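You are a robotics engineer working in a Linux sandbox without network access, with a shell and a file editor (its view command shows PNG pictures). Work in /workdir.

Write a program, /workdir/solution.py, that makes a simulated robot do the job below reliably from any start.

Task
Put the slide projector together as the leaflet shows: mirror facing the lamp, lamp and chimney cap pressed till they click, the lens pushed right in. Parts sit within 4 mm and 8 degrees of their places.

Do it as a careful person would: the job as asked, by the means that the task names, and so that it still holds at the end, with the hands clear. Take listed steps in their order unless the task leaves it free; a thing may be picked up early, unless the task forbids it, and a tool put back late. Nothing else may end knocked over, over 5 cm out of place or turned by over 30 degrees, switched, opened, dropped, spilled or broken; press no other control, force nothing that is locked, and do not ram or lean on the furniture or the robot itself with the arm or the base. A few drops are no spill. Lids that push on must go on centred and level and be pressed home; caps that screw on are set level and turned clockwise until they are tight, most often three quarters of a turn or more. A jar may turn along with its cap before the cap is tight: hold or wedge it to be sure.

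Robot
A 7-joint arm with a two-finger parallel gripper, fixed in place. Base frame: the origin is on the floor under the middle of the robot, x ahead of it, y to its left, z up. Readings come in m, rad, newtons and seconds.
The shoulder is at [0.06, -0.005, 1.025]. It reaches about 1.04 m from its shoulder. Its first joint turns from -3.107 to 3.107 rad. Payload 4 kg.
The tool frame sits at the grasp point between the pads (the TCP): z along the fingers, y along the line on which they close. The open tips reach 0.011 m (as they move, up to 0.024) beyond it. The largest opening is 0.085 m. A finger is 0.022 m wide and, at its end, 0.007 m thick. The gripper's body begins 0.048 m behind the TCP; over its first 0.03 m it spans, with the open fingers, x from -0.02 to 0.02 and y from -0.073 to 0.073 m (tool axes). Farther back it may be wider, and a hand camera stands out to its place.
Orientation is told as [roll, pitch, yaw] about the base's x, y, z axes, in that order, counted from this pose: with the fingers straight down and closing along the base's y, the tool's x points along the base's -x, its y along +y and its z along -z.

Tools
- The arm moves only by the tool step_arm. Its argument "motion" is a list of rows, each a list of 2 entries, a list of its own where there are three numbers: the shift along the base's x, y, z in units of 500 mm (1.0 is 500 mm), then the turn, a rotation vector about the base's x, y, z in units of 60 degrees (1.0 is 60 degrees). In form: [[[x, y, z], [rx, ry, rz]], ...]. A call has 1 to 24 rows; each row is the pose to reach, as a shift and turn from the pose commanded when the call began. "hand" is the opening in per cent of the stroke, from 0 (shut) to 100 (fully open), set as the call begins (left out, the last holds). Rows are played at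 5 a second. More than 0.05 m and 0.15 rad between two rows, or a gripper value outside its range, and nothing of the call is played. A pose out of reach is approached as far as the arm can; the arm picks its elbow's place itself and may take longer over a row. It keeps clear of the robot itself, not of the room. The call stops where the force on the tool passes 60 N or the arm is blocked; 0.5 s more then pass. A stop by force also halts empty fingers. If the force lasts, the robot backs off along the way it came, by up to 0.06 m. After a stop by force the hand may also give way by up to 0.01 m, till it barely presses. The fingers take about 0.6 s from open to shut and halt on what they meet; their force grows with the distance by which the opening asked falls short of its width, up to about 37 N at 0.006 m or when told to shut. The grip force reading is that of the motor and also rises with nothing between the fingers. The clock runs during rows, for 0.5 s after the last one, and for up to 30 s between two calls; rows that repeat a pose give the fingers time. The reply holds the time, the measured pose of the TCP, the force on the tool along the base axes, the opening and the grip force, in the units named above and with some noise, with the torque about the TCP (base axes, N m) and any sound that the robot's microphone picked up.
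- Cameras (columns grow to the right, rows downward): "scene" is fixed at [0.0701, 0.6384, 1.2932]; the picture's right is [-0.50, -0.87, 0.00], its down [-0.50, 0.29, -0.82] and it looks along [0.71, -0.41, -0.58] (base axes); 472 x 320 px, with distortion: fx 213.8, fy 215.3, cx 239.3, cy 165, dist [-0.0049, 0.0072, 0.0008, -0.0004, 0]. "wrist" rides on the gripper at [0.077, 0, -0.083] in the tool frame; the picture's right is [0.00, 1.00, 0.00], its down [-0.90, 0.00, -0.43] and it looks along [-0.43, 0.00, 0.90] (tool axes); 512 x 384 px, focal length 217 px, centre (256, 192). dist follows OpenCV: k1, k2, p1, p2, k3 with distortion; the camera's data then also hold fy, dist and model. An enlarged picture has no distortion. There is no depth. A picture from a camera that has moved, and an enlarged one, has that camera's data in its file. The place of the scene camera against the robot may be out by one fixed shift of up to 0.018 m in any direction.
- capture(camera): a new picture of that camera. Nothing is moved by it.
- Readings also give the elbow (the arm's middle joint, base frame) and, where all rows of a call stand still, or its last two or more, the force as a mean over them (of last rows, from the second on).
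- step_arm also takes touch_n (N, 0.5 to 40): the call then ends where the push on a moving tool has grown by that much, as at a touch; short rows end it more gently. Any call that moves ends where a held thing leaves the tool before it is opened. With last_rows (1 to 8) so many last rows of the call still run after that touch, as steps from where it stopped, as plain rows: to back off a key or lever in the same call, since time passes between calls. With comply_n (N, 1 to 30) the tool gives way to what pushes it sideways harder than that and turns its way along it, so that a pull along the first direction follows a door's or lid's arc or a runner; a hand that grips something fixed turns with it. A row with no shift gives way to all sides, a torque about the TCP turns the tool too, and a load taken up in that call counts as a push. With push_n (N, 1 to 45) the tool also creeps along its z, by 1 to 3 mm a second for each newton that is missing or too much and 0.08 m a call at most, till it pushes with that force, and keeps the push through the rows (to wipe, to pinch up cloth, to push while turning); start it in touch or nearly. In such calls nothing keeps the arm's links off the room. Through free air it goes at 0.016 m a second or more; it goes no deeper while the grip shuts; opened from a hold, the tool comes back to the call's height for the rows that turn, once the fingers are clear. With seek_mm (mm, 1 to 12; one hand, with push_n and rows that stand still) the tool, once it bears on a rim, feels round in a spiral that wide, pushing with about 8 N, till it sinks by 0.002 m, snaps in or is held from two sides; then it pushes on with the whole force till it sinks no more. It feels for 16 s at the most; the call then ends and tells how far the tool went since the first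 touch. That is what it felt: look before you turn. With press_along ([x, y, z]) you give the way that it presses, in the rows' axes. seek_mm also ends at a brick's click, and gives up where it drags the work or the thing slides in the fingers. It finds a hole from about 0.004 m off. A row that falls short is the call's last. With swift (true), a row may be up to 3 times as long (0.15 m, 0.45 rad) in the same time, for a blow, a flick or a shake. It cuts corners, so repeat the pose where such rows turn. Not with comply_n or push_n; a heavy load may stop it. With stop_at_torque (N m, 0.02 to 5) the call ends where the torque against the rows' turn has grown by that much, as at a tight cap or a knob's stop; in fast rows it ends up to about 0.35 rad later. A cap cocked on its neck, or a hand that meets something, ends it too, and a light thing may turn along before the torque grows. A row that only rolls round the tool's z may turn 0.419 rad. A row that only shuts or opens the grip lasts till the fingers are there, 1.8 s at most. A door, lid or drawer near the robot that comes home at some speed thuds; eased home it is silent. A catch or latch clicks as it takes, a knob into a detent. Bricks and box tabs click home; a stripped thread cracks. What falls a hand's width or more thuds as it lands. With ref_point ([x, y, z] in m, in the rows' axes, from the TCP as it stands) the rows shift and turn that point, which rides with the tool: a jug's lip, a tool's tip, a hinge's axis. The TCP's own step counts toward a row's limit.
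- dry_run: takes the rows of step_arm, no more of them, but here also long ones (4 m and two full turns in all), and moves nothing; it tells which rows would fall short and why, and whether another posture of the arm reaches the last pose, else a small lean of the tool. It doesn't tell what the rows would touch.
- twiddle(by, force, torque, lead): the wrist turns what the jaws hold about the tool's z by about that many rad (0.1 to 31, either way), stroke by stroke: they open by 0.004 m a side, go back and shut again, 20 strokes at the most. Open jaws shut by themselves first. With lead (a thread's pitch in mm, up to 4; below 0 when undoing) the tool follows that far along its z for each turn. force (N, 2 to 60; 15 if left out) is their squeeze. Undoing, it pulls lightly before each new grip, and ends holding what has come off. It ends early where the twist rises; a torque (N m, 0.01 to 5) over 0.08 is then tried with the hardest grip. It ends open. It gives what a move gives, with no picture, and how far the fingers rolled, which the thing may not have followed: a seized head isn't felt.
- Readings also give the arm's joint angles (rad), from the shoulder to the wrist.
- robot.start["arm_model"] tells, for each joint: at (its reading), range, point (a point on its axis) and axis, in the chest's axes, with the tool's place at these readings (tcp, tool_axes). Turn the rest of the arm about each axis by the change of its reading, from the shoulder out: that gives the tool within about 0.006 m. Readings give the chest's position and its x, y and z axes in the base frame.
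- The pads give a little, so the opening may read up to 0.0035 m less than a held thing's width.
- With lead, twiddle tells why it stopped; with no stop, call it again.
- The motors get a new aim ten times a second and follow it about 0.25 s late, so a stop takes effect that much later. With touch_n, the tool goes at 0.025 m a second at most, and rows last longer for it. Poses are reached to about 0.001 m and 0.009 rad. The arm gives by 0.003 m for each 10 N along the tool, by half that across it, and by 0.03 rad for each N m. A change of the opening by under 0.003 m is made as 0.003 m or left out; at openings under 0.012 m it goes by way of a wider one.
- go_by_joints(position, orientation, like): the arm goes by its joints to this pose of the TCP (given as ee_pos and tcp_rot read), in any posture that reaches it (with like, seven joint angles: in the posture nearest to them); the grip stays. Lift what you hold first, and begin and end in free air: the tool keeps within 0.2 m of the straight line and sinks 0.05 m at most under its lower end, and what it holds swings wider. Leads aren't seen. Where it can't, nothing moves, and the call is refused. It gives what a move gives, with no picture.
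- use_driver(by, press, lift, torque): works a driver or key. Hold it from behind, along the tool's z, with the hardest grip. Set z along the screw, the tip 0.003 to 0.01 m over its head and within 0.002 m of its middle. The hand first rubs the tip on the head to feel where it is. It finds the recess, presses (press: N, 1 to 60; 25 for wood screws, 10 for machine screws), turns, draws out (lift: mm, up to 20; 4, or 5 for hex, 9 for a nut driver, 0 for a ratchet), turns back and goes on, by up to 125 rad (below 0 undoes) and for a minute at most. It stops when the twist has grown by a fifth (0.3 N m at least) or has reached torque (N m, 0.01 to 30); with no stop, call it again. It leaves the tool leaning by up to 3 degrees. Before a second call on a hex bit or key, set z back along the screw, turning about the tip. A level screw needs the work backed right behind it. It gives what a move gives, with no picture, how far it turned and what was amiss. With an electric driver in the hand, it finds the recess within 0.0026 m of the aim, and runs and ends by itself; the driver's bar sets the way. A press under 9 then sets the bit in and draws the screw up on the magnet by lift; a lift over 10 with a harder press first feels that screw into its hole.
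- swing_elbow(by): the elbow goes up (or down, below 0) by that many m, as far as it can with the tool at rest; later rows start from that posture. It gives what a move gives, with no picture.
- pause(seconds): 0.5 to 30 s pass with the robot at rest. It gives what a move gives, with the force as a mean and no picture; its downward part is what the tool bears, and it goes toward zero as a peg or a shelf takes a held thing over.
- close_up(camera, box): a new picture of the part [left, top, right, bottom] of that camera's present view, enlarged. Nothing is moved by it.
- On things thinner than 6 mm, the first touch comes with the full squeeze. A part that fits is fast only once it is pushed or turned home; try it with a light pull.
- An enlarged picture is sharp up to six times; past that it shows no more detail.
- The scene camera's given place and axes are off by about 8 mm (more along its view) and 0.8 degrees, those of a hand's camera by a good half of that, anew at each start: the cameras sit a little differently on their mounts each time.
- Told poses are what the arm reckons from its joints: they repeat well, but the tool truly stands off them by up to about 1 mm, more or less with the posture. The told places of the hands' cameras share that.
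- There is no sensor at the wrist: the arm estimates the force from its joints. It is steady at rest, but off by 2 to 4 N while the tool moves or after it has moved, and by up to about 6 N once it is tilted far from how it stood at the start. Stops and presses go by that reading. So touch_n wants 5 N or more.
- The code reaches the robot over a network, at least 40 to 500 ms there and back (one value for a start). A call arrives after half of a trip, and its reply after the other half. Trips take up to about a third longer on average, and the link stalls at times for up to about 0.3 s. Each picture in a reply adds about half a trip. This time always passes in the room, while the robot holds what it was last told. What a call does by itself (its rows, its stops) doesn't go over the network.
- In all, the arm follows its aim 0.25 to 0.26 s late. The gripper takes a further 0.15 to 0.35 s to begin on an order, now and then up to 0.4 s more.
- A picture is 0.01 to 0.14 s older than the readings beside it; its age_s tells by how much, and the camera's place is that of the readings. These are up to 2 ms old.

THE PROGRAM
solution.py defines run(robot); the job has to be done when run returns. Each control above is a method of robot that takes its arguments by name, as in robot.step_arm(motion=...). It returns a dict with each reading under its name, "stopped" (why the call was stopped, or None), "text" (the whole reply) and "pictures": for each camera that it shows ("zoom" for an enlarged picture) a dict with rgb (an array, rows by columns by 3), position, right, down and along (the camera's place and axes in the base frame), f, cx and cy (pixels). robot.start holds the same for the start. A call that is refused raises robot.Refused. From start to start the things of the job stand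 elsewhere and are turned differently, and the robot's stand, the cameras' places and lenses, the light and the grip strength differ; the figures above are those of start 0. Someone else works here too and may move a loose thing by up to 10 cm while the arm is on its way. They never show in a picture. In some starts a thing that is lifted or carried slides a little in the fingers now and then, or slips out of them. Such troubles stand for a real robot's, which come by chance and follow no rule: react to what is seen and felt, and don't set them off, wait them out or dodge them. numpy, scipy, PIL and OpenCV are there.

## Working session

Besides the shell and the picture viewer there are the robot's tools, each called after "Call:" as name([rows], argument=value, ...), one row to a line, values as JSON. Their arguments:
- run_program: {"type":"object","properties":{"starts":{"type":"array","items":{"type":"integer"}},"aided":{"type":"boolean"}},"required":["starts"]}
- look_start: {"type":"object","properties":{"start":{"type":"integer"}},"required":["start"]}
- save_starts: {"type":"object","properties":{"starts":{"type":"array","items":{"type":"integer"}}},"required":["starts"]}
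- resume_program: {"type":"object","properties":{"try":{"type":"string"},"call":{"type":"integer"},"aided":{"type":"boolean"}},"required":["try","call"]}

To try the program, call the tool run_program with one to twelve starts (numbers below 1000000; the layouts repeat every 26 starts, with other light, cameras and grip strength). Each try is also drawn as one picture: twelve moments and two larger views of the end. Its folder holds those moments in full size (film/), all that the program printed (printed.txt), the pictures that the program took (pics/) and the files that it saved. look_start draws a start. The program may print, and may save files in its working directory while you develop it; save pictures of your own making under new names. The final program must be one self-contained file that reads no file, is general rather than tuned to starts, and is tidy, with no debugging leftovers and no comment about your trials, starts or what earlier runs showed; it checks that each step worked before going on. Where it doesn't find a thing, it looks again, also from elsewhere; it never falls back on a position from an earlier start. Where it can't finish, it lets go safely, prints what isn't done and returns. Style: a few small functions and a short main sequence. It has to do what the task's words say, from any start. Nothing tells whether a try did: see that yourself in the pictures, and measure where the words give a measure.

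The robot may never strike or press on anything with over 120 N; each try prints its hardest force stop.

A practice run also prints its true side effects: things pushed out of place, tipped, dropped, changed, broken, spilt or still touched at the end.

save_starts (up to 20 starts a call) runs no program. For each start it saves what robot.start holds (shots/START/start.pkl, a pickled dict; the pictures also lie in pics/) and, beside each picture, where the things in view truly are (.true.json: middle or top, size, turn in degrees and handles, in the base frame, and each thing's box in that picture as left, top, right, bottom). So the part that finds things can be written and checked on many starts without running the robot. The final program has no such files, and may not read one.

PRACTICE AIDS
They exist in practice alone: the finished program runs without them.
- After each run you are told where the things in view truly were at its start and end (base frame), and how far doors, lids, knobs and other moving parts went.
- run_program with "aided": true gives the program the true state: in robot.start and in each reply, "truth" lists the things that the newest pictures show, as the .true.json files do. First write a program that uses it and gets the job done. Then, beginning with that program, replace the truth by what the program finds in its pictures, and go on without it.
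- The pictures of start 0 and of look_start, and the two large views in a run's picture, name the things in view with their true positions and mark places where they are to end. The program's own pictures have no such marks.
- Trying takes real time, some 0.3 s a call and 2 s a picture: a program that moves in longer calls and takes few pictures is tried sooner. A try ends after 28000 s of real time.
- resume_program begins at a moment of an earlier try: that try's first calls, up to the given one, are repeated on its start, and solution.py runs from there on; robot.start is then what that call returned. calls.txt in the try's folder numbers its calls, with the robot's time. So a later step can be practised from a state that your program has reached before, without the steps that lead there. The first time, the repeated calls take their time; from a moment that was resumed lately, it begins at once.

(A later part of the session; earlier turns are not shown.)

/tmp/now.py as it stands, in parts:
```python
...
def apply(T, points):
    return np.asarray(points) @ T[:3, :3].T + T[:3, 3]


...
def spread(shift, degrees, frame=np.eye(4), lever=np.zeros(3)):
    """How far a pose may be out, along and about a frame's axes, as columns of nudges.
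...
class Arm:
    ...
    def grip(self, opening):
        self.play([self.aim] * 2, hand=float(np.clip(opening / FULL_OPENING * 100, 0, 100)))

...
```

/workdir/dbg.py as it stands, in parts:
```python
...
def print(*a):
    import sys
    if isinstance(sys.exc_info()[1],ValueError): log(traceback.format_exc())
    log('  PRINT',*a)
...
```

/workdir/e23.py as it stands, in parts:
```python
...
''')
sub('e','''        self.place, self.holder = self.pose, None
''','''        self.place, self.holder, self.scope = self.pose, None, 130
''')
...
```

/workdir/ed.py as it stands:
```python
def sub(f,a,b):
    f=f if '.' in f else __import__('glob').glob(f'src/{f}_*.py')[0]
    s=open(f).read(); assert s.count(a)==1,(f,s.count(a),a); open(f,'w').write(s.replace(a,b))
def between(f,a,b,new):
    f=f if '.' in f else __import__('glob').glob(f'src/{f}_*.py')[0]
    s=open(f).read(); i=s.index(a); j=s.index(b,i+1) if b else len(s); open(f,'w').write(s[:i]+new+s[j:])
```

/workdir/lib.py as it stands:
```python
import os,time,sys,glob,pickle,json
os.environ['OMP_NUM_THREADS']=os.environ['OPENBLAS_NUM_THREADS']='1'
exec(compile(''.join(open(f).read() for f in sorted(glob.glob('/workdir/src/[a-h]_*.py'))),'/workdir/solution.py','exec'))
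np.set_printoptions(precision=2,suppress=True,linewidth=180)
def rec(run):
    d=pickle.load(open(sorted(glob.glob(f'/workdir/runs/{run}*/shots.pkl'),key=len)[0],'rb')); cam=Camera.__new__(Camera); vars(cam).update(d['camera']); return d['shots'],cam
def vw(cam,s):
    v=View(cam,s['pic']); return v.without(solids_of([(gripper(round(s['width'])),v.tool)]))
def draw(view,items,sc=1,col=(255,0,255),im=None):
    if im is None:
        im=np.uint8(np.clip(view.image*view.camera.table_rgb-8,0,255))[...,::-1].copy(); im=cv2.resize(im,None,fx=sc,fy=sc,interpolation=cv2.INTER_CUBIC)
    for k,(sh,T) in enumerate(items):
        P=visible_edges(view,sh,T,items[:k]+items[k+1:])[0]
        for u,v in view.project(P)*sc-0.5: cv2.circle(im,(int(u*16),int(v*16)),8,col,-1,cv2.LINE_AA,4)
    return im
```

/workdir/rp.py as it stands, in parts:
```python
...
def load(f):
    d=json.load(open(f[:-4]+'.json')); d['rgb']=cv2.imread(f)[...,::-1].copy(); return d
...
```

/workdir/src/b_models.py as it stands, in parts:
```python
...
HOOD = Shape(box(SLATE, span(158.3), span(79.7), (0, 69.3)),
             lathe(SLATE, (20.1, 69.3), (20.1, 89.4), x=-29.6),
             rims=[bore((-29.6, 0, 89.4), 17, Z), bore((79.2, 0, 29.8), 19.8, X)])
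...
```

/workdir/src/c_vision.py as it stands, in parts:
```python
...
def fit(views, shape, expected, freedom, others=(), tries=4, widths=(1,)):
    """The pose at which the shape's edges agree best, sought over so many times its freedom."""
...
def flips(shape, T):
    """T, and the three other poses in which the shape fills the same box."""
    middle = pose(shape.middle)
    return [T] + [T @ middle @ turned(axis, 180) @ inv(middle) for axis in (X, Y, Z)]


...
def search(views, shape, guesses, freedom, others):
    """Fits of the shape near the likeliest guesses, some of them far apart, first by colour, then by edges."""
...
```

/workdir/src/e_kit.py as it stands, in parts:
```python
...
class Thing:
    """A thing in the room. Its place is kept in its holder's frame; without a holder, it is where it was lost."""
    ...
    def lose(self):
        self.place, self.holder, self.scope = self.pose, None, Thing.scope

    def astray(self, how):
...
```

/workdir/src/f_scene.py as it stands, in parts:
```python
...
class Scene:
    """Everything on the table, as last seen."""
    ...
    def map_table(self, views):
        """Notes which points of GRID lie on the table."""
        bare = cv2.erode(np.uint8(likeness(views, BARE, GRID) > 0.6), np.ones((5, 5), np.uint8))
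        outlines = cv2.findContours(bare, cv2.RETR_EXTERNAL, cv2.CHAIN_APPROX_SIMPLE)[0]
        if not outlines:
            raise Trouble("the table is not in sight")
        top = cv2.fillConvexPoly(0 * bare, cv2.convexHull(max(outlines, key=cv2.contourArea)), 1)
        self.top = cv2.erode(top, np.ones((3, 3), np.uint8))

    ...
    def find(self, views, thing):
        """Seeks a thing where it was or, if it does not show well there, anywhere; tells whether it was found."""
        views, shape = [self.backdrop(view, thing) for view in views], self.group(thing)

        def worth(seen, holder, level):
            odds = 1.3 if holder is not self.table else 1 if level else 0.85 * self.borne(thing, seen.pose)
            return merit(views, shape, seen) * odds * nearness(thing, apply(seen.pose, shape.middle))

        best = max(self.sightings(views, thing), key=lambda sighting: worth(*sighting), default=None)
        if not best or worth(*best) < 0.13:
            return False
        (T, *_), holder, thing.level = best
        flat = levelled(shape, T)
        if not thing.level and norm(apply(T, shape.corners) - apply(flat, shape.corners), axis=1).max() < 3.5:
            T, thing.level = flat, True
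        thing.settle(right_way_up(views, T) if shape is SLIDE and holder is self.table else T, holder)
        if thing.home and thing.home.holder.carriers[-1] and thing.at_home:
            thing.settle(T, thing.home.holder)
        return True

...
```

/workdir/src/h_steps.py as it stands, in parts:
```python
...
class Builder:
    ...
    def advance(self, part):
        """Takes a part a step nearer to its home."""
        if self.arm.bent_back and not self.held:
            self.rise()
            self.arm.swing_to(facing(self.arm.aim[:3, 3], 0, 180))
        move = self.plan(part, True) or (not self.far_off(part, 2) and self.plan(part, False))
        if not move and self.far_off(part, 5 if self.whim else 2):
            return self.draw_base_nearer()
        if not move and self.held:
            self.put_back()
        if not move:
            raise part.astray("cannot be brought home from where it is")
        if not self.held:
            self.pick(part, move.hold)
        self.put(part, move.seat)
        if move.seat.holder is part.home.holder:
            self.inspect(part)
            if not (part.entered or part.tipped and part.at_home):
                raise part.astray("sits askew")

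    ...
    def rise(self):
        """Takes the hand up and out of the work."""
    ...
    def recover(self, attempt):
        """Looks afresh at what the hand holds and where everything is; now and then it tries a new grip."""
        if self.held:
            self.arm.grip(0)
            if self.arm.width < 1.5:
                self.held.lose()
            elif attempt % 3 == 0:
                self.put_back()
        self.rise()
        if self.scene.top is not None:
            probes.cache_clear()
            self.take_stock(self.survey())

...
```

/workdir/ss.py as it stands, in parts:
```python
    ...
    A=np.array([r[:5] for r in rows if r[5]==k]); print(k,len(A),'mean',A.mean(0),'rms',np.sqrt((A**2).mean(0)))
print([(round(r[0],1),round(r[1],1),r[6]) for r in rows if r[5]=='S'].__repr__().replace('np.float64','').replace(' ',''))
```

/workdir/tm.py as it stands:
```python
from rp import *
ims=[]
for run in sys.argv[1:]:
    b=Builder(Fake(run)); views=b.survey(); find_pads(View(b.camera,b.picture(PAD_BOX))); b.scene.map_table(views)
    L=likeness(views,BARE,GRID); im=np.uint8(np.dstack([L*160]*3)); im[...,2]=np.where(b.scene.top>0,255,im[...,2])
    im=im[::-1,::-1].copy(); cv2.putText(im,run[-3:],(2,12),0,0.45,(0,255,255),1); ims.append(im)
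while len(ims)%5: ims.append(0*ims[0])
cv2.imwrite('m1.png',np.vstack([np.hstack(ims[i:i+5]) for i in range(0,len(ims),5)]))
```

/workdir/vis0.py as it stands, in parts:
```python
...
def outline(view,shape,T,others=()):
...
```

View /workdir/m1.png

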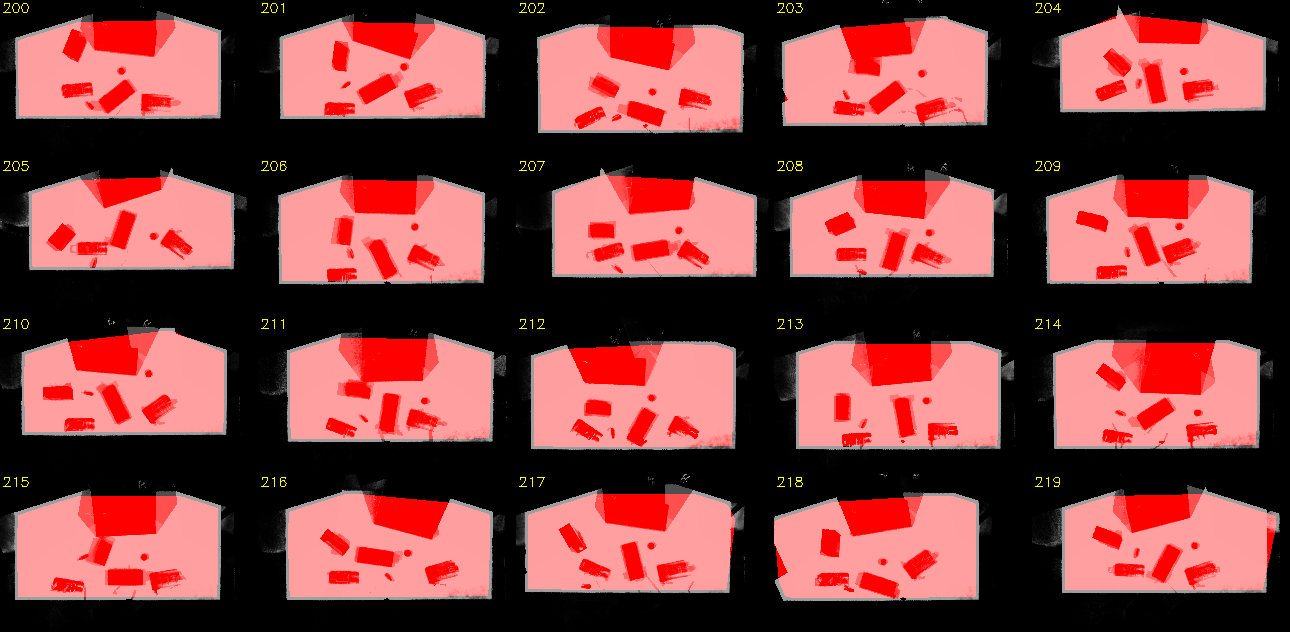

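```bash
cd /workdir && cat > e41.py <<'EOF'
from ed import *
sub('f','''        top = cv2.fillConvexPoly(0 * bare, cv2.convexHull(max(outlines, key=cv2.contourArea)), 1)
''','''        outline = max(outlines, key=cv2.contourArea)
        rows = [np.flatnonzero(row) for row in cv2.drawContours(0 * bare, [outline], 0, 1, -1) if row.any()]
        sides = np.median([row[[0, -1]] for row in rows], 0)  # what juts out past them only looks like the table
        outline[..., 0] = outline[..., 0].clip(*sides)
        top = cv2.fillConvexPoly(0 * bare, cv2.convexHull(outline), 1)
''')
sub('e','''        self.place, self.holder, self.scope = self.pose, None, Thing.scope
''','''        self.place, self.holder = self.pose, None
''')
sub('f','''        (T, *_), holder, thing.level = best
''','''        (T, *_), holder, thing.level = best
        thing.scope = Thing.scope
''')
sub('h','''        self.rise()
        if self.scene.top is not None:
''','''        for part in self.scene.parts:
            if part.lost and attempt > 2:
                part.scope += 1500
        self.rise()
        if self.scene.top is not None:
''')
sub('h','''"""Looks afresh at what the hand holds and where everything is; now and then it tries a new grip."""''',
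'''"""Looks afresh at what the hand holds and where everything is, in time with a new grip and a wider search."""''')
EOF
python3 e41.py; awk 'length>120' src/*.py; timeout 550 python3 tm.py $(cd runs; ls -d 060_*)
(for r in 058_start209 060_start215; do echo $r; timeout 250 python3 rp.py $r | grep hood; done > o1.txt 2>&1 & for r in 060_start218 058_start208; do echo $r; timeout 250 python3 rp.py $r | grep -E 'hood|lamp'; done > o2.txt 2>&1; wait); cat o1.txt o2.txt
grep -B9 -A1 'TROUBLE the hood lies' runs/059_start12/log.txt | cut -c1-130 | grep -v '#'; grep -l 'TROUBLE the hood lies' runs/0[45]*/log.txt | tr '\n' ' '
```

```text
058_start209
hood           [837. 453. 785.] yaw -104 z [-0. -0.  1.] True
060_start215
hood           [743. 181. 785.] yaw -20 z [-0.  0.  1.] True
060_start218
lamp           [497. 372. 752.] yaw 18 z [-0.22 -0.97 -0.  ] True
hood           [804. 481. 785.] yaw -4 z [0. 0. 1.] True
058_start208
lamp           [507. 289. 753.] yaw 114 z [-0.25 -0.97 -0.  ] True
hood           [824. 418. 785.] yaw -66 z [ 0. -0.  1.] True
      fit 0.44 [ 1.5  1.1 -0.  -0.  -0.   2.1] 104 lamp
      fit 0.51 [-4.2 10.7  0.  -0.  -0.   2.5] 78 lamp
      fit 0.51 [-4.3 10.6  0.  -0.  -0.   2.6] 79 lamp
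      fit 0.44 [ 1.5  1.2 -0.  -0.  -0.   2.1] 104 lamp
    seen lamp err [-0.6  0.9 -0.7] yaw 78.7 tilt 90.3/90 0.6s
      fit 0.03 [ 0.6  0.6  0.  -0.   0.   0.2] 284 hood
      fit 0.23 [-7.6 -0.2  0.   0.   0.   4.3] 147 hood
      fit 0.22 [-5.6 -2.7 -0.  -0.   0.   4.3] 149 hood
      fit 0.02 [ 0.5  0.4  0.  -0.   0.   0.1] 319 hood
  !! TROUBLE the hood lies the other way round
  PRINT Trouble: the hood lies the other way round
runs/040_start105/log.txt runs/057_start192/log.txt runs/059_start12/log.txt 
```

View /workdir/m1.png

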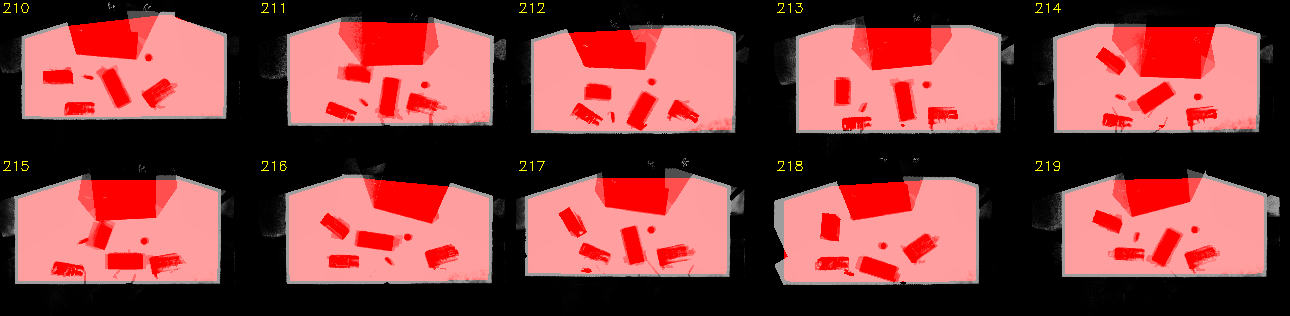

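```bash
cd /workdir && cat > hf.py <<'EOF'
import cv2,numpy as np,glob,sys
ims=[]
for run in sys.argv[1:]:
    calls=[l.split() for l in open(f'runs/{run}/calls.txt')]; pics=[f for f in sorted(glob.glob(f'runs/{run}/pics/*.png')) if '/000_' not in f]
    k=0; n=0; last=None
    for c in calls:
        if c[3] in('capture','close_up'): last=pics[k]; k+=1
        if c[3]=='go_by_joints' and last and n<2:
            n+=1; im=cv2.imread(last); cv2.putText(im,f'{run[-3:]} call {c[0]} {last.split("/")[-1]}',(4,18),0,0.6,(0,0,255),2); ims.append(cv2.resize(im,(448,336)))
cv2.imwrite('m1.png',np.vstack([np.hstack(ims[0::2]),np.hstack(ims[1::2])]))
EOF
python3 hf.py 058_start209 060_start215 060_start218
```

```text
(no output)
```

View /workdir/m1.png

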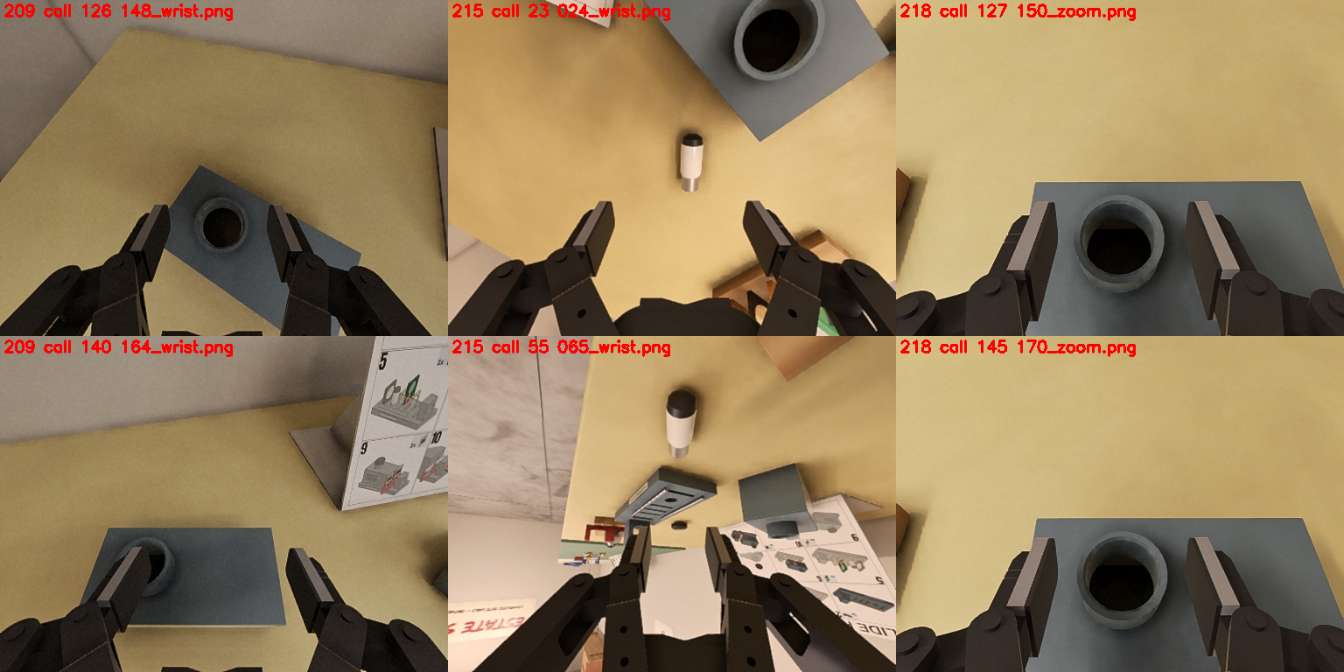

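```bash
cd /workdir && cat > hf2.py <<'EOF'
from lib import *
out=[]; S={t.name:t.shape for t in Scene().things}
for run in sys.argv[2:]:
    shots,cam=rec(run); n=0
    for s in shots:
        th=s.get('things',{})
        if th.get('hood',(0,''))[1]!='table' or not any(f[0]=='hood' for f in s.get('fits',[])): continue
        T=th['hood'][0]; tr=[t for t in s['truth'] if t['name']=='lamp hood']
        if not tr or norm(np.array(tr[0]['centre'])*1e3-apply(T,HOOD.middle))>4 or T[2,2]<0.9: continue
        if abs((np.degrees(np.arctan2(T[1,0],T[0,0]))-tr[0]['yaw']+180)%360-180)>5: continue
        cam.mount=s['mount']; v=vw(cam,s); others=[(S[k],P) for k,(P,h) in th.items() if k!='hood']
        fr=spread((1.2,1.2,0.02),(0.02,0.02,160/HOOD.size))
        out.append((run,s['call'],[fit([v],HOOD,F,fr,others,3,(1,3,6))[1:] for F in flips(HOOD,T)]))
pickle.dump(out,open(sys.argv[1],'wb')); print(len(out))
EOF
(timeout 570 python3 hf2.py hf0.pkl $(cd runs; ls -d 050_*) & timeout 570 python3 hf2.py hf1.pkl $(cd runs; ls -d 046_*); wait)
cat > hf3.py <<'EOF'
import pickle,numpy as np
D=pickle.load(open('hf0.pkl','rb'))+pickle.load(open('hf1.pkl','rb')); A=np.array([d[2] for d in D]); s,c=A[...,0],A[...,1]
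print('true agreement pct',np.percentile(s[:,0]/c[:,0],[0,5,25,50,75]).round(2))
for name,rule in [('now',lambda s,c,k:(s-.35*c)>(s-.3*c)[:,[k]])]+[(f'w{w} m{m}',lambda s,c,k,w=w,m=m:(s-w*c)>(s-w*c+m*c)[:,[k]]) for w in (0,.1,.2) for m in (.05,.1,.15)]:
    print(name,'false flips',rule(s,c,0)[:,1:].any(1).sum(),'of',len(s),'| wrong pose corrected',[round(rule(s,c,k)[:,0].mean(),2) for k in (1,2,3)])
EOF
python3 hf3.py | sed 's/np.float64//g'
```

```text
50
56
true agreement pct [0.38 0.43 0.51 0.56 0.62]
now false flips 2 of 106 | wrong pose corrected [(0.92), (0.92), (0.71)]
w0 m0.05 false flips 0 of 106 | wrong pose corrected [(1.0), (1.0), (0.83)]
w0 m0.1 false flips 0 of 106 | wrong pose corrected [(1.0), (1.0), (0.54)]
w0 m0.15 false flips 0 of 106 | wrong pose corrected [(1.0), (1.0), (0.25)]
w0.1 m0.05 false flips 0 of 106 | wrong pose corrected [(1.0), (1.0), (0.81)]
w0.1 m0.1 false flips 0 of 106 | wrong pose corrected [(1.0), (1.0), (0.52)]
w0.1 m0.15 false flips 0 of 106 | wrong pose corrected [(1.0), (1.0), (0.23)]
w0.2 m0.05 false flips 0 of 106 | wrong pose corrected [(1.0), (1.0), (0.8)]
w0.2 m0.1 false flips 0 of 106 | wrong pose corrected [(1.0), (1.0), (0.47)]
w0.2 m0.15 false flips 0 of 106 | wrong pose corrected [(0.98), (0.98), (0.16)]
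```

```bash
cd /workdir && ls && wc -l src/*.py && cat mk.sh && cat ed.py && grep -n "def follow" -A60 src/*.py
```

```text
__pycache__
a.png
a.txt
ag.py
aim.py
be.py
cl.py
cm.py
col.py
col2.py
cr.py
cs.npy
cs.py
data.py
dbg.py
dbg1.py
dl.sh
dm.py
drop.py
drop2.py
drop3.py
drop4.py
drop5.py
e1.py
e10.py
e11.py
e12.py
e13.py
e14.py
e15.py
e16.py
e17.py
e18.py
e19.py
e2.py
e20.py
e21.py
e22.py
e23.py
e24.py
e25.py
e26.py
e27.py
e28.py
e29.py
e3.py
e30.py
e31.py
e32.py
e33.py
e34.py
e35.py
e36.py
e37.py
e38.py
e39.py
e4.py
e40.py
e41.py
e5.py
e6.py
e7.py
e8.py
e9.py
ed.py
final_v1.py
final_v2.py
fr.py
gm.py
grip0.py
hf.py
hf0.pkl
hf1.pkl
hf2.py
hf3.py
hs.py
hx.py
ih.py
ih0.pkl
ih1.pkl
inj.py
jp.py
kin.py
le.py
le2.py
lg.sh
lg2.sh
lib.py
lib0.py
lib1.py
m1.png
m14.png
m17.png
m2.png
m29.png
m32.png
m41.png
mb.png
mc.png
mc.py
meas.py
meas2.py
meas3.py
meas4.py
meas5.py
meas6.py
meas7.py
meas8.py
meas9.py
mh.png
mk.sh
ml.png
mo.png
mont.py
mount13.pkl
ms.png
o1.txt
o2.txt
ortho.py
p1.txt
p2.txt
p_after.txt
p_before.txt
pa.txt
pb.txt
pf.py
pics
pt.py
pt2.py
pt3.py
pt4.py
rp.pkl
rp.py
rp2.py
rs.py
runs
sc148.pkl
short.py
shots
sk.py
sl.py
solution.py
sq.py
sq2.py
sq3.py
src
ss.py
start0
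sv.py
t1.py
t10.py
t19.py
t2.py
t20.py
t21.py
t22.py
t3.py
t30.pkl
t30.py
t31.py
t32.py
t33.py
t34.py
t35.py
t3b.py
t4.py
t40.py
t41.py
t42.py
t5.py
t6.py
t7.py
t8.py
t9.py
t9b.py
t9c.py
t9d.py
t9e.py
tab.py
tab2.py
tab3.py
tm.py
v0.pkl
v1.pkl
vis0.py
vt.py
wd.py
wf.py
z1.py
z2.py
z3.py
z4.py
zz.py
  217 src/a_geom.py
   78 src/b_models.py
  326 src/c_vision.py
  141 src/d_arm.py
  191 src/e_kit.py
  250 src/f_scene.py
  150 src/g_plan.py
  450 src/h_steps.py
 1803 total
cat src/[a-h]_*.py "$@" > solution.py; python3 -m py_compile solution.py
def sub(f,a,b):
    f=f if '.' in f else __import__('glob').glob(f'src/{f}_*.py')[0]
    s=open(f).read(); assert s.count(a)==1,(f,s.count(a),a); open(f,'w').write(s.replace(a,b))
def between(f,a,b,new):
    f=f if '.' in f else __import__('glob').glob(f'src/{f}_*.py')[0]
    s=open(f).read(); i=s.index(a); j=s.index(b,i+1) if b else len(s); open(f,'w').write(s[:i]+new+s[j:])
src/f_scene.py:221:    def follow(self, views, thing, guesses, freedom, least):
src/f_scene.py-222-        """Corrects the place of a thing from close views, if they show enough of it."""
src/f_scene.py-223-        views = [view for view in views if self.visibility(view, thing) > 5]
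src/f_scene.py-224-        if views:
src/f_scene.py-225-            fits = [fit(views, self.group(thing), T, freedom, self.others(thing), 3, (1, 3, 6)) for T in guesses]
src/f_scene.py-226-            seen = max(fits, key=lambda one: one.support - 0.35 * one.count + 0.05 * one.count * (one is fits[0]))
src/f_scene.py-227-            shifted = norm(apply(seen.pose, thing.shape.middle) - thing.middle) > 8
src/f_scene.py-228-            if seen.agreement < (2 * least if shifted else least):
src/f_scene.py-229-                raise thing.astray("is not where it was")
src/f_scene.py-230-            thing.settle(seen.pose)
src/f_scene.py-231-            if thing.holder is self.table and seen is not fits[0]:
src/f_scene.py-232-                raise Trouble(f"the {thing.name} lies the other way round")
src/f_scene.py-233-
src/f_scene.py-234-    def track(self, view, thing):
src/f_scene.py-235-        """Corrects the place of a thing, and of what it stands in."""
src/f_scene.py-236-        root = thing.carriers[-2]
src/f_scene.py-237-        in_doubt = root.shape is HOOD or (root.pose[2, 2] < 0.9 and root.shape is not SLIDE)
src/f_scene.py-238-        guesses = flips(root.shape, root.pose) if in_doubt else [root.pose]
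src/f_scene.py-239-        freedom = spread((1.2, 1.2, 0.02), (0.02, 0.02, 160 / root.shape.size)) if root.level else LOOSE / 4
src/f_scene.py-240-        self.follow([view], root, guesses, freedom, 0.2)
src/f_scene.py-241-        if thing is not root:
src/f_scene.py-242-            guess, tilt = (thing.nearest_home.pose, 0.15) if thing.seated else (thing.pose, 0.5)
src/f_scene.py-243-            self.follow([view], thing, [guess], spread((0.4, 0.4, 0.1), (tilt, 0.5, 0.5), guess), 0.1)
src/f_scene.py-244-
src/f_scene.py-245-    def watch(self, view):
src/f_scene.py-246-        """Makes sure that the things in plain sight still stand where they did."""
src/f_scene.py-247-        for thing in self.things:
src/f_scene.py-248-            if (thing.holder is self.table and thing is not self.leaflet
src/f_scene.py-249-                    and in_sight([view], *thing.body, 0.4) and self.visibility(view, thing) > 20):
src/f_scene.py-250-                self.track(view, thing)
```

```bash
cd /workdir && grep -n "follow(" src/*.py && grep -n "def track" -A50 src/*.py
```

```text
src/f_scene.py:221:    def follow(self, views, thing, guesses, freedom, least):
src/f_scene.py:240:        self.follow([view], root, guesses, freedom, 0.2)
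src/f_scene.py:243:            self.follow([view], thing, [guess], spread((0.4, 0.4, 0.1), (tilt, 0.5, 0.5), guess), 0.1)
src/h_steps.py:135:            scene.follow(views, scene.leaflet, [T], spread((1.2, 30, 0.02), (0.02, 0.02, 0.3), T), 0)
src/h_steps.py:342:        scene.follow(views, part, guesses, freedom, 0.1)
src/h_steps.py:344:            scene.follow(views + self.look_round(part.middle, NEAR_BOX), part, guesses, freedom, 0.1)
src/h_steps.py:422:                scene.follow(views, part, guesses, spread((0.5, 0.5, 1.2), 0.8, guesses[0]), 0)
src/f_scene.py:234:    def track(self, view, thing):
src/f_scene.py-235-        """Corrects the place of a thing, and of what it stands in."""
src/f_scene.py-236-        root = thing.carriers[-2]
src/f_scene.py-237-        in_doubt = root.shape is HOOD or (root.pose[2, 2] < 0.9 and root.shape is not SLIDE)
src/f_scene.py-238-        guesses = flips(root.shape, root.pose) if in_doubt else [root.pose]
src/f_scene.py-239-        freedom = spread((1.2, 1.2, 0.02), (0.02, 0.02, 160 / root.shape.size)) if root.level else LOOSE / 4
src/f_scene.py-240-        self.follow([view], root, guesses, freedom, 0.2)
src/f_scene.py-241-        if thing is not root:
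src/f_scene.py-242-            guess, tilt = (thing.nearest_home.pose, 0.15) if thing.seated else (thing.pose, 0.5)
src/f_scene.py-243-            self.follow([view], thing, [guess], spread((0.4, 0.4, 0.1), (tilt, 0.5, 0.5), guess), 0.1)
src/f_scene.py-244-
src/f_scene.py-245-    def watch(self, view):
src/f_scene.py-246-        """Makes sure that the things in plain sight still stand where they did."""
src/f_scene.py-247-        for thing in self.things:
src/f_scene.py-248-            if (thing.holder is self.table and thing is not self.leaflet
src/f_scene.py-249-                    and in_sight([view], *thing.body, 0.4) and self.visibility(view, thing) > 20):
src/f_scene.py-250-                self.track(view, thing)
```

```bash
cd /workdir && cat src/e_kit.py src/f_scene.py
```

```text
# ---------------------------------------------------------------- what goes where

# The fingers close to this width round a point of the part, their tips so far past it. They close across
# the part's z or, with a roll of 90 degrees, along it. The cost tells against the grip.
Grip = namedtuple("Grip", "point width bite yaws cost roll", defaults=[0, 0])
WEAK = 2  # the cost of a grip that takes a part to a stopover, and home only if nothing else will

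ROUND, ACROSS, FACES = tuple(range(0, 360, 15)), (0, 180), (90, 270)
UPRIGHT, LYING = [np.eye(4)], [turned(Y, 90)]
ANY_SIDE = [turned(Y, angle) for angle in (0, 90, 180, 270)] + [turned(X, 90), turned(X, -90)]


@dataclass(eq=False)
class Seat:
    """A place for a part, and how deep and towards where it is open, in its holder's frame."""
    holder: object
    place: np.ndarray
    depth: float = 0
    mouth: tuple = (0, 0, 1)
    fall: float = 0  # the last stretch, which the part goes by itself

    @property
    def pose(self):
        return self.holder.pose @ self.place

    @property
    def out(self):
        return self.holder.pose[:3, :3] @ self.mouth

    @property
    def release(self):
        """The seat at the height at which the fingers let go."""
        return replace(self, place=pose(self.fall * Z) @ self.place, depth=self.depth - self.fall)

    def turns(self, angles):
        """The same seat with the part turned about its own z by each of these angles."""
        return [replace(self, place=self.place @ turned(Z, angle)) for angle in angles]


@dataclass(eq=False)
class Thing:
    """A thing in the room. Its place is kept in its holder's frame; without a holder, it is where it was lost."""
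    name: str
    shape: Shape = None
    home: Seat = None
    packing: Seat = None
    grips: tuple = ()
    crown: tuple = None  # where it is pressed, if it goes in from above
    force: float = 0  # the hardest push that it gets
    twins: tuple = (0,)  # the turns about its z that leave it as it was
    tipped: tuple = ()  # how it may end up in its home, if it is held far from its foot
    laden: tuple = ()  # its grips while another part sits on it, if they differ
    stands: tuple = ()  # the turns in which it may be stood on the table, though not steadily
    clicks: bool = False
    clicked: bool = False
    holder: object = None
    place: np.ndarray = None
    level: bool = True  # whether it stands or lies flat
    scope: float = 130  # how far from its last place it is sought first

    @property
    def pose(self):
        return self.holder.pose @ self.place if self.holder else self.place

    @property
    def body(self):
        return self.shape, self.pose

    @property
    def middle(self):
        return apply(self.pose, self.shape.middle)

    @property
    def carriers(self):
        """The thing itself, its holder, and so on down to the table or the arm."""
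        return [self] + (self.holder.carriers if isinstance(self.holder, Thing) else [self.holder])

    @property
    def nearest_home(self):
        return min(self.home.turns(self.twins), key=lambda seat: norm(seat.pose - self.pose))

    @property
    def misfit(self):
        """How far the part is from its home: across its seat and out of it (mm), and in degrees."""
        offset = inv(self.nearest_home.pose) @ self.pose
        shift = apply(offset, self.shape.middle) - self.shape.middle
        angle = np.arccos(min(offset[2, 2], 1)) if self.twins == ROUND else norm(change(np.eye(4), offset)[3:])
        return norm(shift[:2]), shift[2], angle / DEG

    @property
    def sittings(self):
        """The likely poses of a part that has been put in: right home, as proud as it seems, or tipped."""
        home, proud = self.nearest_home.pose, self.misfit[1]
        return [home, *[home @ pose(proud * Z)] * int(proud > 1.5), *[home @ T for T in self.tipped]]

    @property
    def at_home(self):
        """Whether the part has its foot in its home, straight or not."""
        foot = (inv(self.home.pose) @ self.pose)[:3, 3]
        return norm(foot[:2]) < 9 and abs(foot[2]) < self.home.depth - 2 and self.misfit[2] < 20

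    @property
    def entered(self):
        """Whether the part stands straight in its home, however deep."""
        if self.holder is not self.home.holder:
            return False
        across, out, angle = self.misfit
        return self.clicked or (across < 3 and out > -8 and angle < 6)

    @property
    def seated(self):
        return self.entered and (self.clicked if self.clicks else self.misfit[1] < 2.5)

    @property
    def settled(self):
        """Whether it lies as steadily as it can, and not upside down."""
        return self.level and steady(self.shape, self.pose) and self.pose[2, 2] > -0.5

    @property
    def lost(self):
        return not self.holder and self.place is not None

    @property
    def fallen(self):
        """Whether it is a part that has been lost, and may lie in any way."""
        return bool(self.home) and self.lost

    @property
    def in_place(self):
        return not self.home or self.entered

    @property
    def out(self):
        """The direction in which the part comes out of where it is."""
        return self.home.out if self.holder is self.home.holder else Z

    def settle(self, T, holder=None):
        self.holder = holder or self.holder
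        self.place = inv(self.holder.pose) @ T

    def lose(self):
        self.place, self.holder = self.pose, None

    def astray(self, how):
        """The trouble to raise when the thing is not as was thought. A part will then be sought anew."""
        if self.home:
            self.lose()
        return Trouble(f"the {self.name} {how}")


def kit():
    """The things that stay where they are, and the parts in the leaflet's order."""
    base, leaflet = Thing("base", BASE), Thing("leaflet", LEAFLET)
    slides, optics = Thing("slide block", SLIDE_BLOCK), Thing("optics block", OPTICS_BLOCK)

    def optic(name, shape, x, packed_x, twins=(0, 180)):
        grips = (Grip((0, 0, 54), 49.3, 9, ACROSS), Grip((0, 0, 63), 7.7, 12, FACES, 0.5),
                 *[Grip((0, 0, z), 49.3, 8, ACROSS, cost) for z, cost in ((63, 0.4), (38, 0.5), (12, 0.7))],
                 Grip((0, 0, 35), 70.3, 8, ACROSS, WEAK, 90))
        return Thing(name, shape, Seat(base, pose((x, 0, 8)), 16), Seat(optics, pose((packed_x, 0, 4)), 16),
                     grips, (0, 0, 70.3), 30, twins)

    def slide(name, y, packed_x, fall):
        grips = (Grip((0, 0, 42), 3, 15, FACES), *[Grip((0, 0, z), 50, 8, ACROSS, WEAK) for z in (42, 25)],
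                 Grip((0, 0, 25), 50, 8, ACROSS, WEAK, 90))
        return Thing(name, SLIDE, Seat(carrier, pose((0, y, 21.6)), 36, fall=fall),
                     Seat(slides, pose((packed_x, 0, 4)), 16), grips, (0, 0, 50), 10, (0, 180))

    def hood_grips(z, chimney):
        return (Grip((0, 0, 58), 79.7, 14, ACROSS), Grip((-29.6, 0, z), chimney, 8, FACES, 0.5),
                Grip((-29.6, 0, z), chimney, 8, ROUND, WEAK))

    lamp = Thing("lamp", LAMP, Seat(base, pose((-66, 0, 8.5)), 15), None,
                 (Grip((0, 0, 48), 25, 10, ROUND),), (0, 0, 71), 45, ROUND, clicks=True)
    hood = Thing("hood", HOOD, Seat(base, pose((-36.5, 0, 24)), 6), None, hood_grips(80, 40), (8, 0, 69.3), 20,
                 laden=hood_grips(95, 48))
    cap = Thing("chimney cap", CAP, Seat(hood, pose((-29.6, 0, 82.5)), 8), None,
                (Grip((0, 0, 13), 48, 8, ROUND),), (0, 0, 23), 45, ROUND, clicks=True)
    carrier = Thing("slide carrier", CARRIER, Seat(base, pose((66, -31, 8)), 16), Seat(slides, pose((-75, -11, 4)), 16),
                    (Grip((0, -31, 32), 12, 12, FACES), Grip((0, -8, 54), 12, 5, FACES, 0.9),
                     Grip((0, -8, 36.7), 41.4, 10, ACROSS, WEAK, 90)), (0, 31, 28.6), 30,
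                    tipped=(pose((0, -31, 32)) @ turned(X, 12) @ pose((0, 31, -32)),), stands=(turned(X, -90),))
    lens = Thing("lens", LENS, Seat(base, pose((85.2, 0, 53.5)) @ turned(Y, 90), 39, (1, 0, 0)),
                 Seat(slides, pose((37, 0, 40.5)) @ turned(Y, 90), 10),
                 (Grip((0, 0, 52), 39.5, 16, ROUND), Grip((0, 0, 59), 39.5, 16, ROUND, 0.15)), None, 10, ROUND)
    parts = [lamp, optic("mirror", MIRROR, -100, -34, (0,)), optic("rear condenser", CONDENSER, -30, -72),
             optic("front condenser", CONDENSER, 26, 4), optic("heat filter", FILTER, -2, 42), hood, cap,
             carrier, slide("first slide", 31, -29.7, 19), slide("second slide", -31, 8.3, 10), lens]
    return [base, leaflet, slides, optics], parts


# ---------------------------------------------------------------- knowing where things are

CELL = 7.0
GRID = np.stack(np.meshgrid(np.arange(200, 1300, CELL), np.arange(-900, 900, CELL), TABLE, indexing="ij"), -1)[:, :, 0]
ON_TABLE, LOOSE = spread((4, 4, 0.1), (0.05, 0.05, 4)), spread(4, 8)


def resting(shape, turn):
    """The shape's pose when it lies turned like this on the floor, its middle over the origin."""
    middle, lowest = apply(turn, shape.middle), apply(turn, shape.corners)[:, 2].min(initial=0)
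    return pose((-middle[0], -middle[1], -lowest)) @ turn


def levelled(shape, T):
    """The nearest pose in which the shape rests on the table."""
    up = max([*T[:3, :3].T, *-T[:3, :3].T], key=lambda axis: axis[2])
    turn = pose(turn=np.cross(up, Z)) @ pose(turn=T[:3, :3])
    return pose((*apply(T, shape.middle)[:2], TABLE)) @ resting(shape, turn)


def steady(shape, rest):
    """Whether the shape is unlikely to topple from this pose on the floor."""
    size = np.ptp(apply(rest, shape.corners), axis=0)
    return shape is CAP or size[2] < 1.15 * size[:2].min()


def distance(points, bodies):
    """How far the points are from the nearest of the bodies."""
    return np.min([np.full(len(points), np.inf), *[shape.distance(apply(inv(T), points)) for shape, T in bodies]], 0)


def nearness(thing, points):
    """How likely a thing is to turn up at these points, from 1 down."""
    if thing.place is None:
        return 1
    return np.interp(norm((points - thing.middle)[..., :2], axis=-1) - thing.scope, (0, 470), (1, 0.4))


def in_sight(views, shape, T, share=0.7):
    """Whether this share of the shape would show in one of the views."""
    return max(view.clear[view.pixels(apply(T, shape.cloud))].mean() for view in views) > share


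class Scene:
    """Everything on the table, as last seen."""

    def __init__(self):
        self.fixtures, self.parts = kit()
        self.base, self.leaflet = self.fixtures[:2]
        self.table = SimpleNamespace(pose=np.eye(4))
        self.top, self.groups = None, {}
        for part in self.parts:
            if part.packing:
                part.holder, part.place = part.packing.holder, part.packing.place

    @property
    def things(self):
        return self.fixtures + self.parts

    def standing(self, *but):
        """The bodies that stand on the table or in each other, but for these and what they hold."""
        return [thing.body for thing in self.things
                if thing.carriers[-1] is self.table and not any(other in thing.carriers[:-1] for other in but)]

    def group(self, thing):
        """The thing's shape together with all that it holds."""
        def within(rider):
            return np.eye(4) if rider is thing else within(rider.holder) @ rider.place

        bodies = [(rider.shape, within(rider)) for rider in self.things if thing in rider.carriers[:-1]]
        key = tuple((shape, T.tobytes()) for shape, T in bodies)
        if thing not in self.groups or self.groups[thing][0] != key:
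            self.groups[thing] = key, joined(bodies) if bodies[1:] else thing.shape
        return self.groups[thing][1]

    def map_table(self, views):
        """Notes which points of GRID lie on the table."""
        bare = cv2.erode(np.uint8(likeness(views, BARE, GRID) > 0.6), np.ones((5, 5), np.uint8))
        outlines = cv2.findContours(bare, cv2.RETR_EXTERNAL, cv2.CHAIN_APPROX_SIMPLE)[0]
        if not outlines:
            raise Trouble("the table is not in sight")
        outline = max(outlines, key=cv2.contourArea)
        rows = [np.flatnonzero(row) for row in cv2.drawContours(0 * bare, [outline], 0, 1, -1) if row.any()]
        sides = np.median([row[[0, -1]] for row in rows], 0)  # what juts out past them only looks like the table
        outline[..., 0] = outline[..., 0].clip(*sides)
        top = cv2.fillConvexPoly(0 * bare, cv2.convexHull(outline), 1)
        self.top = cv2.erode(top, np.ones((3, 3), np.uint8))

    def free_spots(self, part):
        """Two points of the table, near at hand, with room round them for the part."""
        room = norm((part.shape.high - part.shape.low)[:2]) / 2
        inland = cv2.distanceTransform(np.pad(self.top, 1), cv2.DIST_L2, 3)[1:-1, 1:-1] * CELL
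        spots = GRID[inland > room + 25]
        gaps = distance(spots + 10 * Z, self.standing(part))
        worth = np.minimum(gaps - room, 70) - 0.3 * abs(norm((spots - SHOULDER)[:, :2], axis=1) - 500)
        spots = spots[np.argsort(-worth)]
        return spots[0], spots[np.argmax(norm(spots - spots[0], axis=1) > 120)]

    def backdrop(self, view, thing):
        """The view for seeking a thing among the things that are known, on the table alone if it is a part."""
        lost = [part.body for part in self.parts if part.lost and part.shape.size < thing.shape.size]
        solids = solids_of(self.standing(thing) + lost)
        if self.leaflet.holder and thing is not self.leaflet:
            solids.append(placed(self.leaflet.pose, LEAFLET_ROOM))
        view = view.against(solids, {solid.colour for solid in self.group(thing).solids})
        if thing.home:
            cells = np.float32((view.ground() - GRID[0, 0]) / CELL)
            view.clear &= cv2.remap(self.top, cells[..., 1], cells[..., 0], cv2.INTER_NEAREST)
        return view

    def on_table(self, views, thing, turns):
        """Poses of a thing, turned in these ways, wherever the table is free and not seen to be bare."""
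        shape, guesses = thing.shape, []
        every = 1 + int(shape.size // 150)
        spots = GRID[::every, ::every][self.top[::every, ::every] > 0]
        for rest in (resting(shape, turn) for turn in turns):
            middles = spots + apply(rest, shape.middle)
            bare = np.min([likeness(views, BARE, middles + 12 * side) for side in (0, X, Y)], 0)
            free = (bare < 0.5) & (distance(middles, self.standing(thing)) > 0) & (nearness(thing, middles) > 0.45)
            shifts = np.zeros((free.sum(), 4, 4))
            shifts[:, :3, 3] = spots[free]
            guesses += [turned(Z, yaw) @ rest + shifts for yaw in ROUND]
        return np.concatenate(guesses)

    def tumbled(self, views, part):
        """Poses of a part in any attitude, wherever its colour shows near the place at which it was lost."""
        skin, count = probes(part.shape)[0], 30000
        colour = np.bincount(skin[:, 12].astype(int)).argmax()
        points = RANDOM.uniform((-140, -140, TABLE), (140, 140, TABLE + 130), (100000, 3)) + part.middle * (1, 1, 0)
        points = points[np.argsort(-likeness(views, colour, points, 1))[:600]]
        points = points[np.argsort(distance(points, self.standing(part)) < 0, kind="stable")[:150]]
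        poses = np.repeat(np.eye(4)[None], count, 0)
        poses[:, :3, :3] = Rotation.random(count, RANDOM).as_matrix()
        marks = RANDOM.choice(skin[skin[:, 12] == colour, :3], count)
        poses[:, :3, 3] = RANDOM.choice(points, count) - np.einsum("nij,nj->ni", poses[:, :3, :3], marks)
        return poses

    def sightings(self, views, thing):
        """Fits of a thing wherever it may be, each with its holder and whether it lies level there."""
        shape, others = self.group(thing), self.standing(thing)
        if thing.holder:
            seen = fit(views, shape, thing.pose, ON_TABLE if thing.level else LOOSE, others)
            yield seen, self.table, thing.level
            if merit(views, shape, seen) > 0.28 or not thing.level or not in_sight(views, *thing.body):
                return
        usual = [pose(turn=thing.pose[:3, :3])] if thing.holder else LYING if thing.shape is LAMP else UPRIGHT
        level = [seen for turns in [usual] + [ANY_SIDE] * thing.fallen
                 for seen in search(views, shape, self.on_table(views, thing, turns), ON_TABLE, others)]
        if level:
            best = max(level, key=lambda seen: merit(views, shape, seen))
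            level += [fit(views, shape, T, ON_TABLE, others, 2, (0.5, 1.5, 3)) for T in flips(shape, best.pose)
                      if thing.fallen or T[2, 2] > -0.5]
        yield from ((seen, self.table, True) for seen in level)
        if thing.fallen:
            for seat in thing.packing, thing.home:
                if seat and seat.holder.carriers[-1] and (seat is thing.packing or seat.holder.in_place):
                    for T in (np.eye(4), *thing.tipped):
                        yield fit(views, shape, seat.pose @ T, spread(0.7, 0.7), others), seat.holder, True
            yield from ((seen, self.table, False) for seen in self.leanings(views, thing, level))

    def leanings(self, views, part, level):
        """Fits of a fallen part that need not lie level, in the end round the best of these and the level ones."""
        shape, others = self.group(part), self.standing(part)
        found = [fit(views, shape, part.pose, LOOSE, others)]
        for seen in search(views, shape, self.tumbled(views, part), LOOSE, others):
            found += [fit(views, shape, T, LOOSE / 4, others, 1) for T in flips(shape, seen.pose)]
        best = max(level + found, key=lambda seen: merit(views, shape, seen))
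        near = np.concatenate([scatter(T, 2.5 * LOOSE, 4000) for T in flips(shape, best.pose)])
        return [*found, *search(views, shape, near, LOOSE / 2, others)]

    def borne(self, thing, T):
        """How likely a thing is to rest at this pose, neither in the air nor in the table, from 1 down."""
        sunk = TABLE - apply(T, thing.shape.corners)[:, 2].min()
        return np.interp(max(sunk, clearance([(thing.shape, T)], self.standing(thing))), (4, 12), (1, 0.3))

    def find(self, views, thing):
        """Seeks a thing where it was or, if it does not show well there, anywhere; tells whether it was found."""
        views, shape = [self.backdrop(view, thing) for view in views], self.group(thing)

        def worth(seen, holder, level):
            odds = 1.3 if holder is not self.table else 1 if level else 0.85 * self.borne(thing, seen.pose)
            return merit(views, shape, seen) * odds * nearness(thing, apply(seen.pose, shape.middle))

        best = max(self.sightings(views, thing), key=lambda sighting: worth(*sighting), default=None)
        if not best or worth(*best) < 0.13:
            return False
        (T, *_), holder, thing.level = best
        thing.scope = Thing.scope
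        flat = levelled(shape, T)
        if not thing.level and norm(apply(T, shape.corners) - apply(flat, shape.corners), axis=1).max() < 3.5:
            T, thing.level = flat, True
        thing.settle(right_way_up(views, T) if shape is SLIDE and holder is self.table else T, holder)
        if thing.home and thing.home.holder.carriers[-1] and thing.at_home:
            thing.settle(T, thing.home.holder)
        return True

    def check(self, views):
        """Gives up the places of the things that the views no longer show there."""
        for thing in self.things:
            if thing.holder is self.table:
                gone = not self.find(views, thing) and in_sight(views, *thing.body)
            else:
                gone = thing.carriers[-1] is self.table and self.missing(views, thing)
            if gone:
                thing.lose()

    def missing(self, views, part):
        """Whether a part should show plainly in its holder, and does not."""
        views = [view for view in views if self.visibility(view, part) > 15]
        return bool(views) and fit(views, part.shape, part.pose, spread(1, 0.7), self.others(part), 1).agreement < 0.27

    def others(self, thing):
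        """The bodies that may hide the thing and what it holds."""
        return [other.body for other in self.things if other.carriers[-1] and thing not in other.carriers[:-1]]

    def visibility(self, view, thing):
        return visibility(view, self.group(thing), thing.pose, self.others(thing))

    def follow(self, views, thing, guesses, freedom, least):
        """Corrects the place of a thing from close views, if they show enough of it."""
        views = [view for view in views if self.visibility(view, thing) > 5]
        if views:
            fits = [fit(views, self.group(thing), T, freedom, self.others(thing), 3, (1, 3, 6)) for T in guesses]
            seen = max(fits, key=lambda one: one.support - 0.35 * one.count + 0.05 * one.count * (one is fits[0]))
            shifted = norm(apply(seen.pose, thing.shape.middle) - thing.middle) > 8
            if seen.agreement < (2 * least if shifted else least):
                raise thing.astray("is not where it was")
            thing.settle(seen.pose)
            if thing.holder is self.table and seen is not fits[0]:
                raise Trouble(f"the {thing.name} lies the other way round")

    def track(self, view, thing):
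        """Corrects the place of a thing, and of what it stands in."""
        root = thing.carriers[-2]
        in_doubt = root.shape is HOOD or (root.pose[2, 2] < 0.9 and root.shape is not SLIDE)
        guesses = flips(root.shape, root.pose) if in_doubt else [root.pose]
        freedom = spread((1.2, 1.2, 0.02), (0.02, 0.02, 160 / root.shape.size)) if root.level else LOOSE / 4
        self.follow([view], root, guesses, freedom, 0.2)
        if thing is not root:
            guess, tilt = (thing.nearest_home.pose, 0.15) if thing.seated else (thing.pose, 0.5)
            self.follow([view], thing, [guess], spread((0.4, 0.4, 0.1), (tilt, 0.5, 0.5), guess), 0.1)

    def watch(self, view):
        """Makes sure that the things in plain sight still stand where they did."""
        for thing in self.things:
            if (thing.holder is self.table and thing is not self.leaflet
                    and in_sight([view], *thing.body, 0.4) and self.visibility(view, thing) > 20):
                self.track(view, thing)
```

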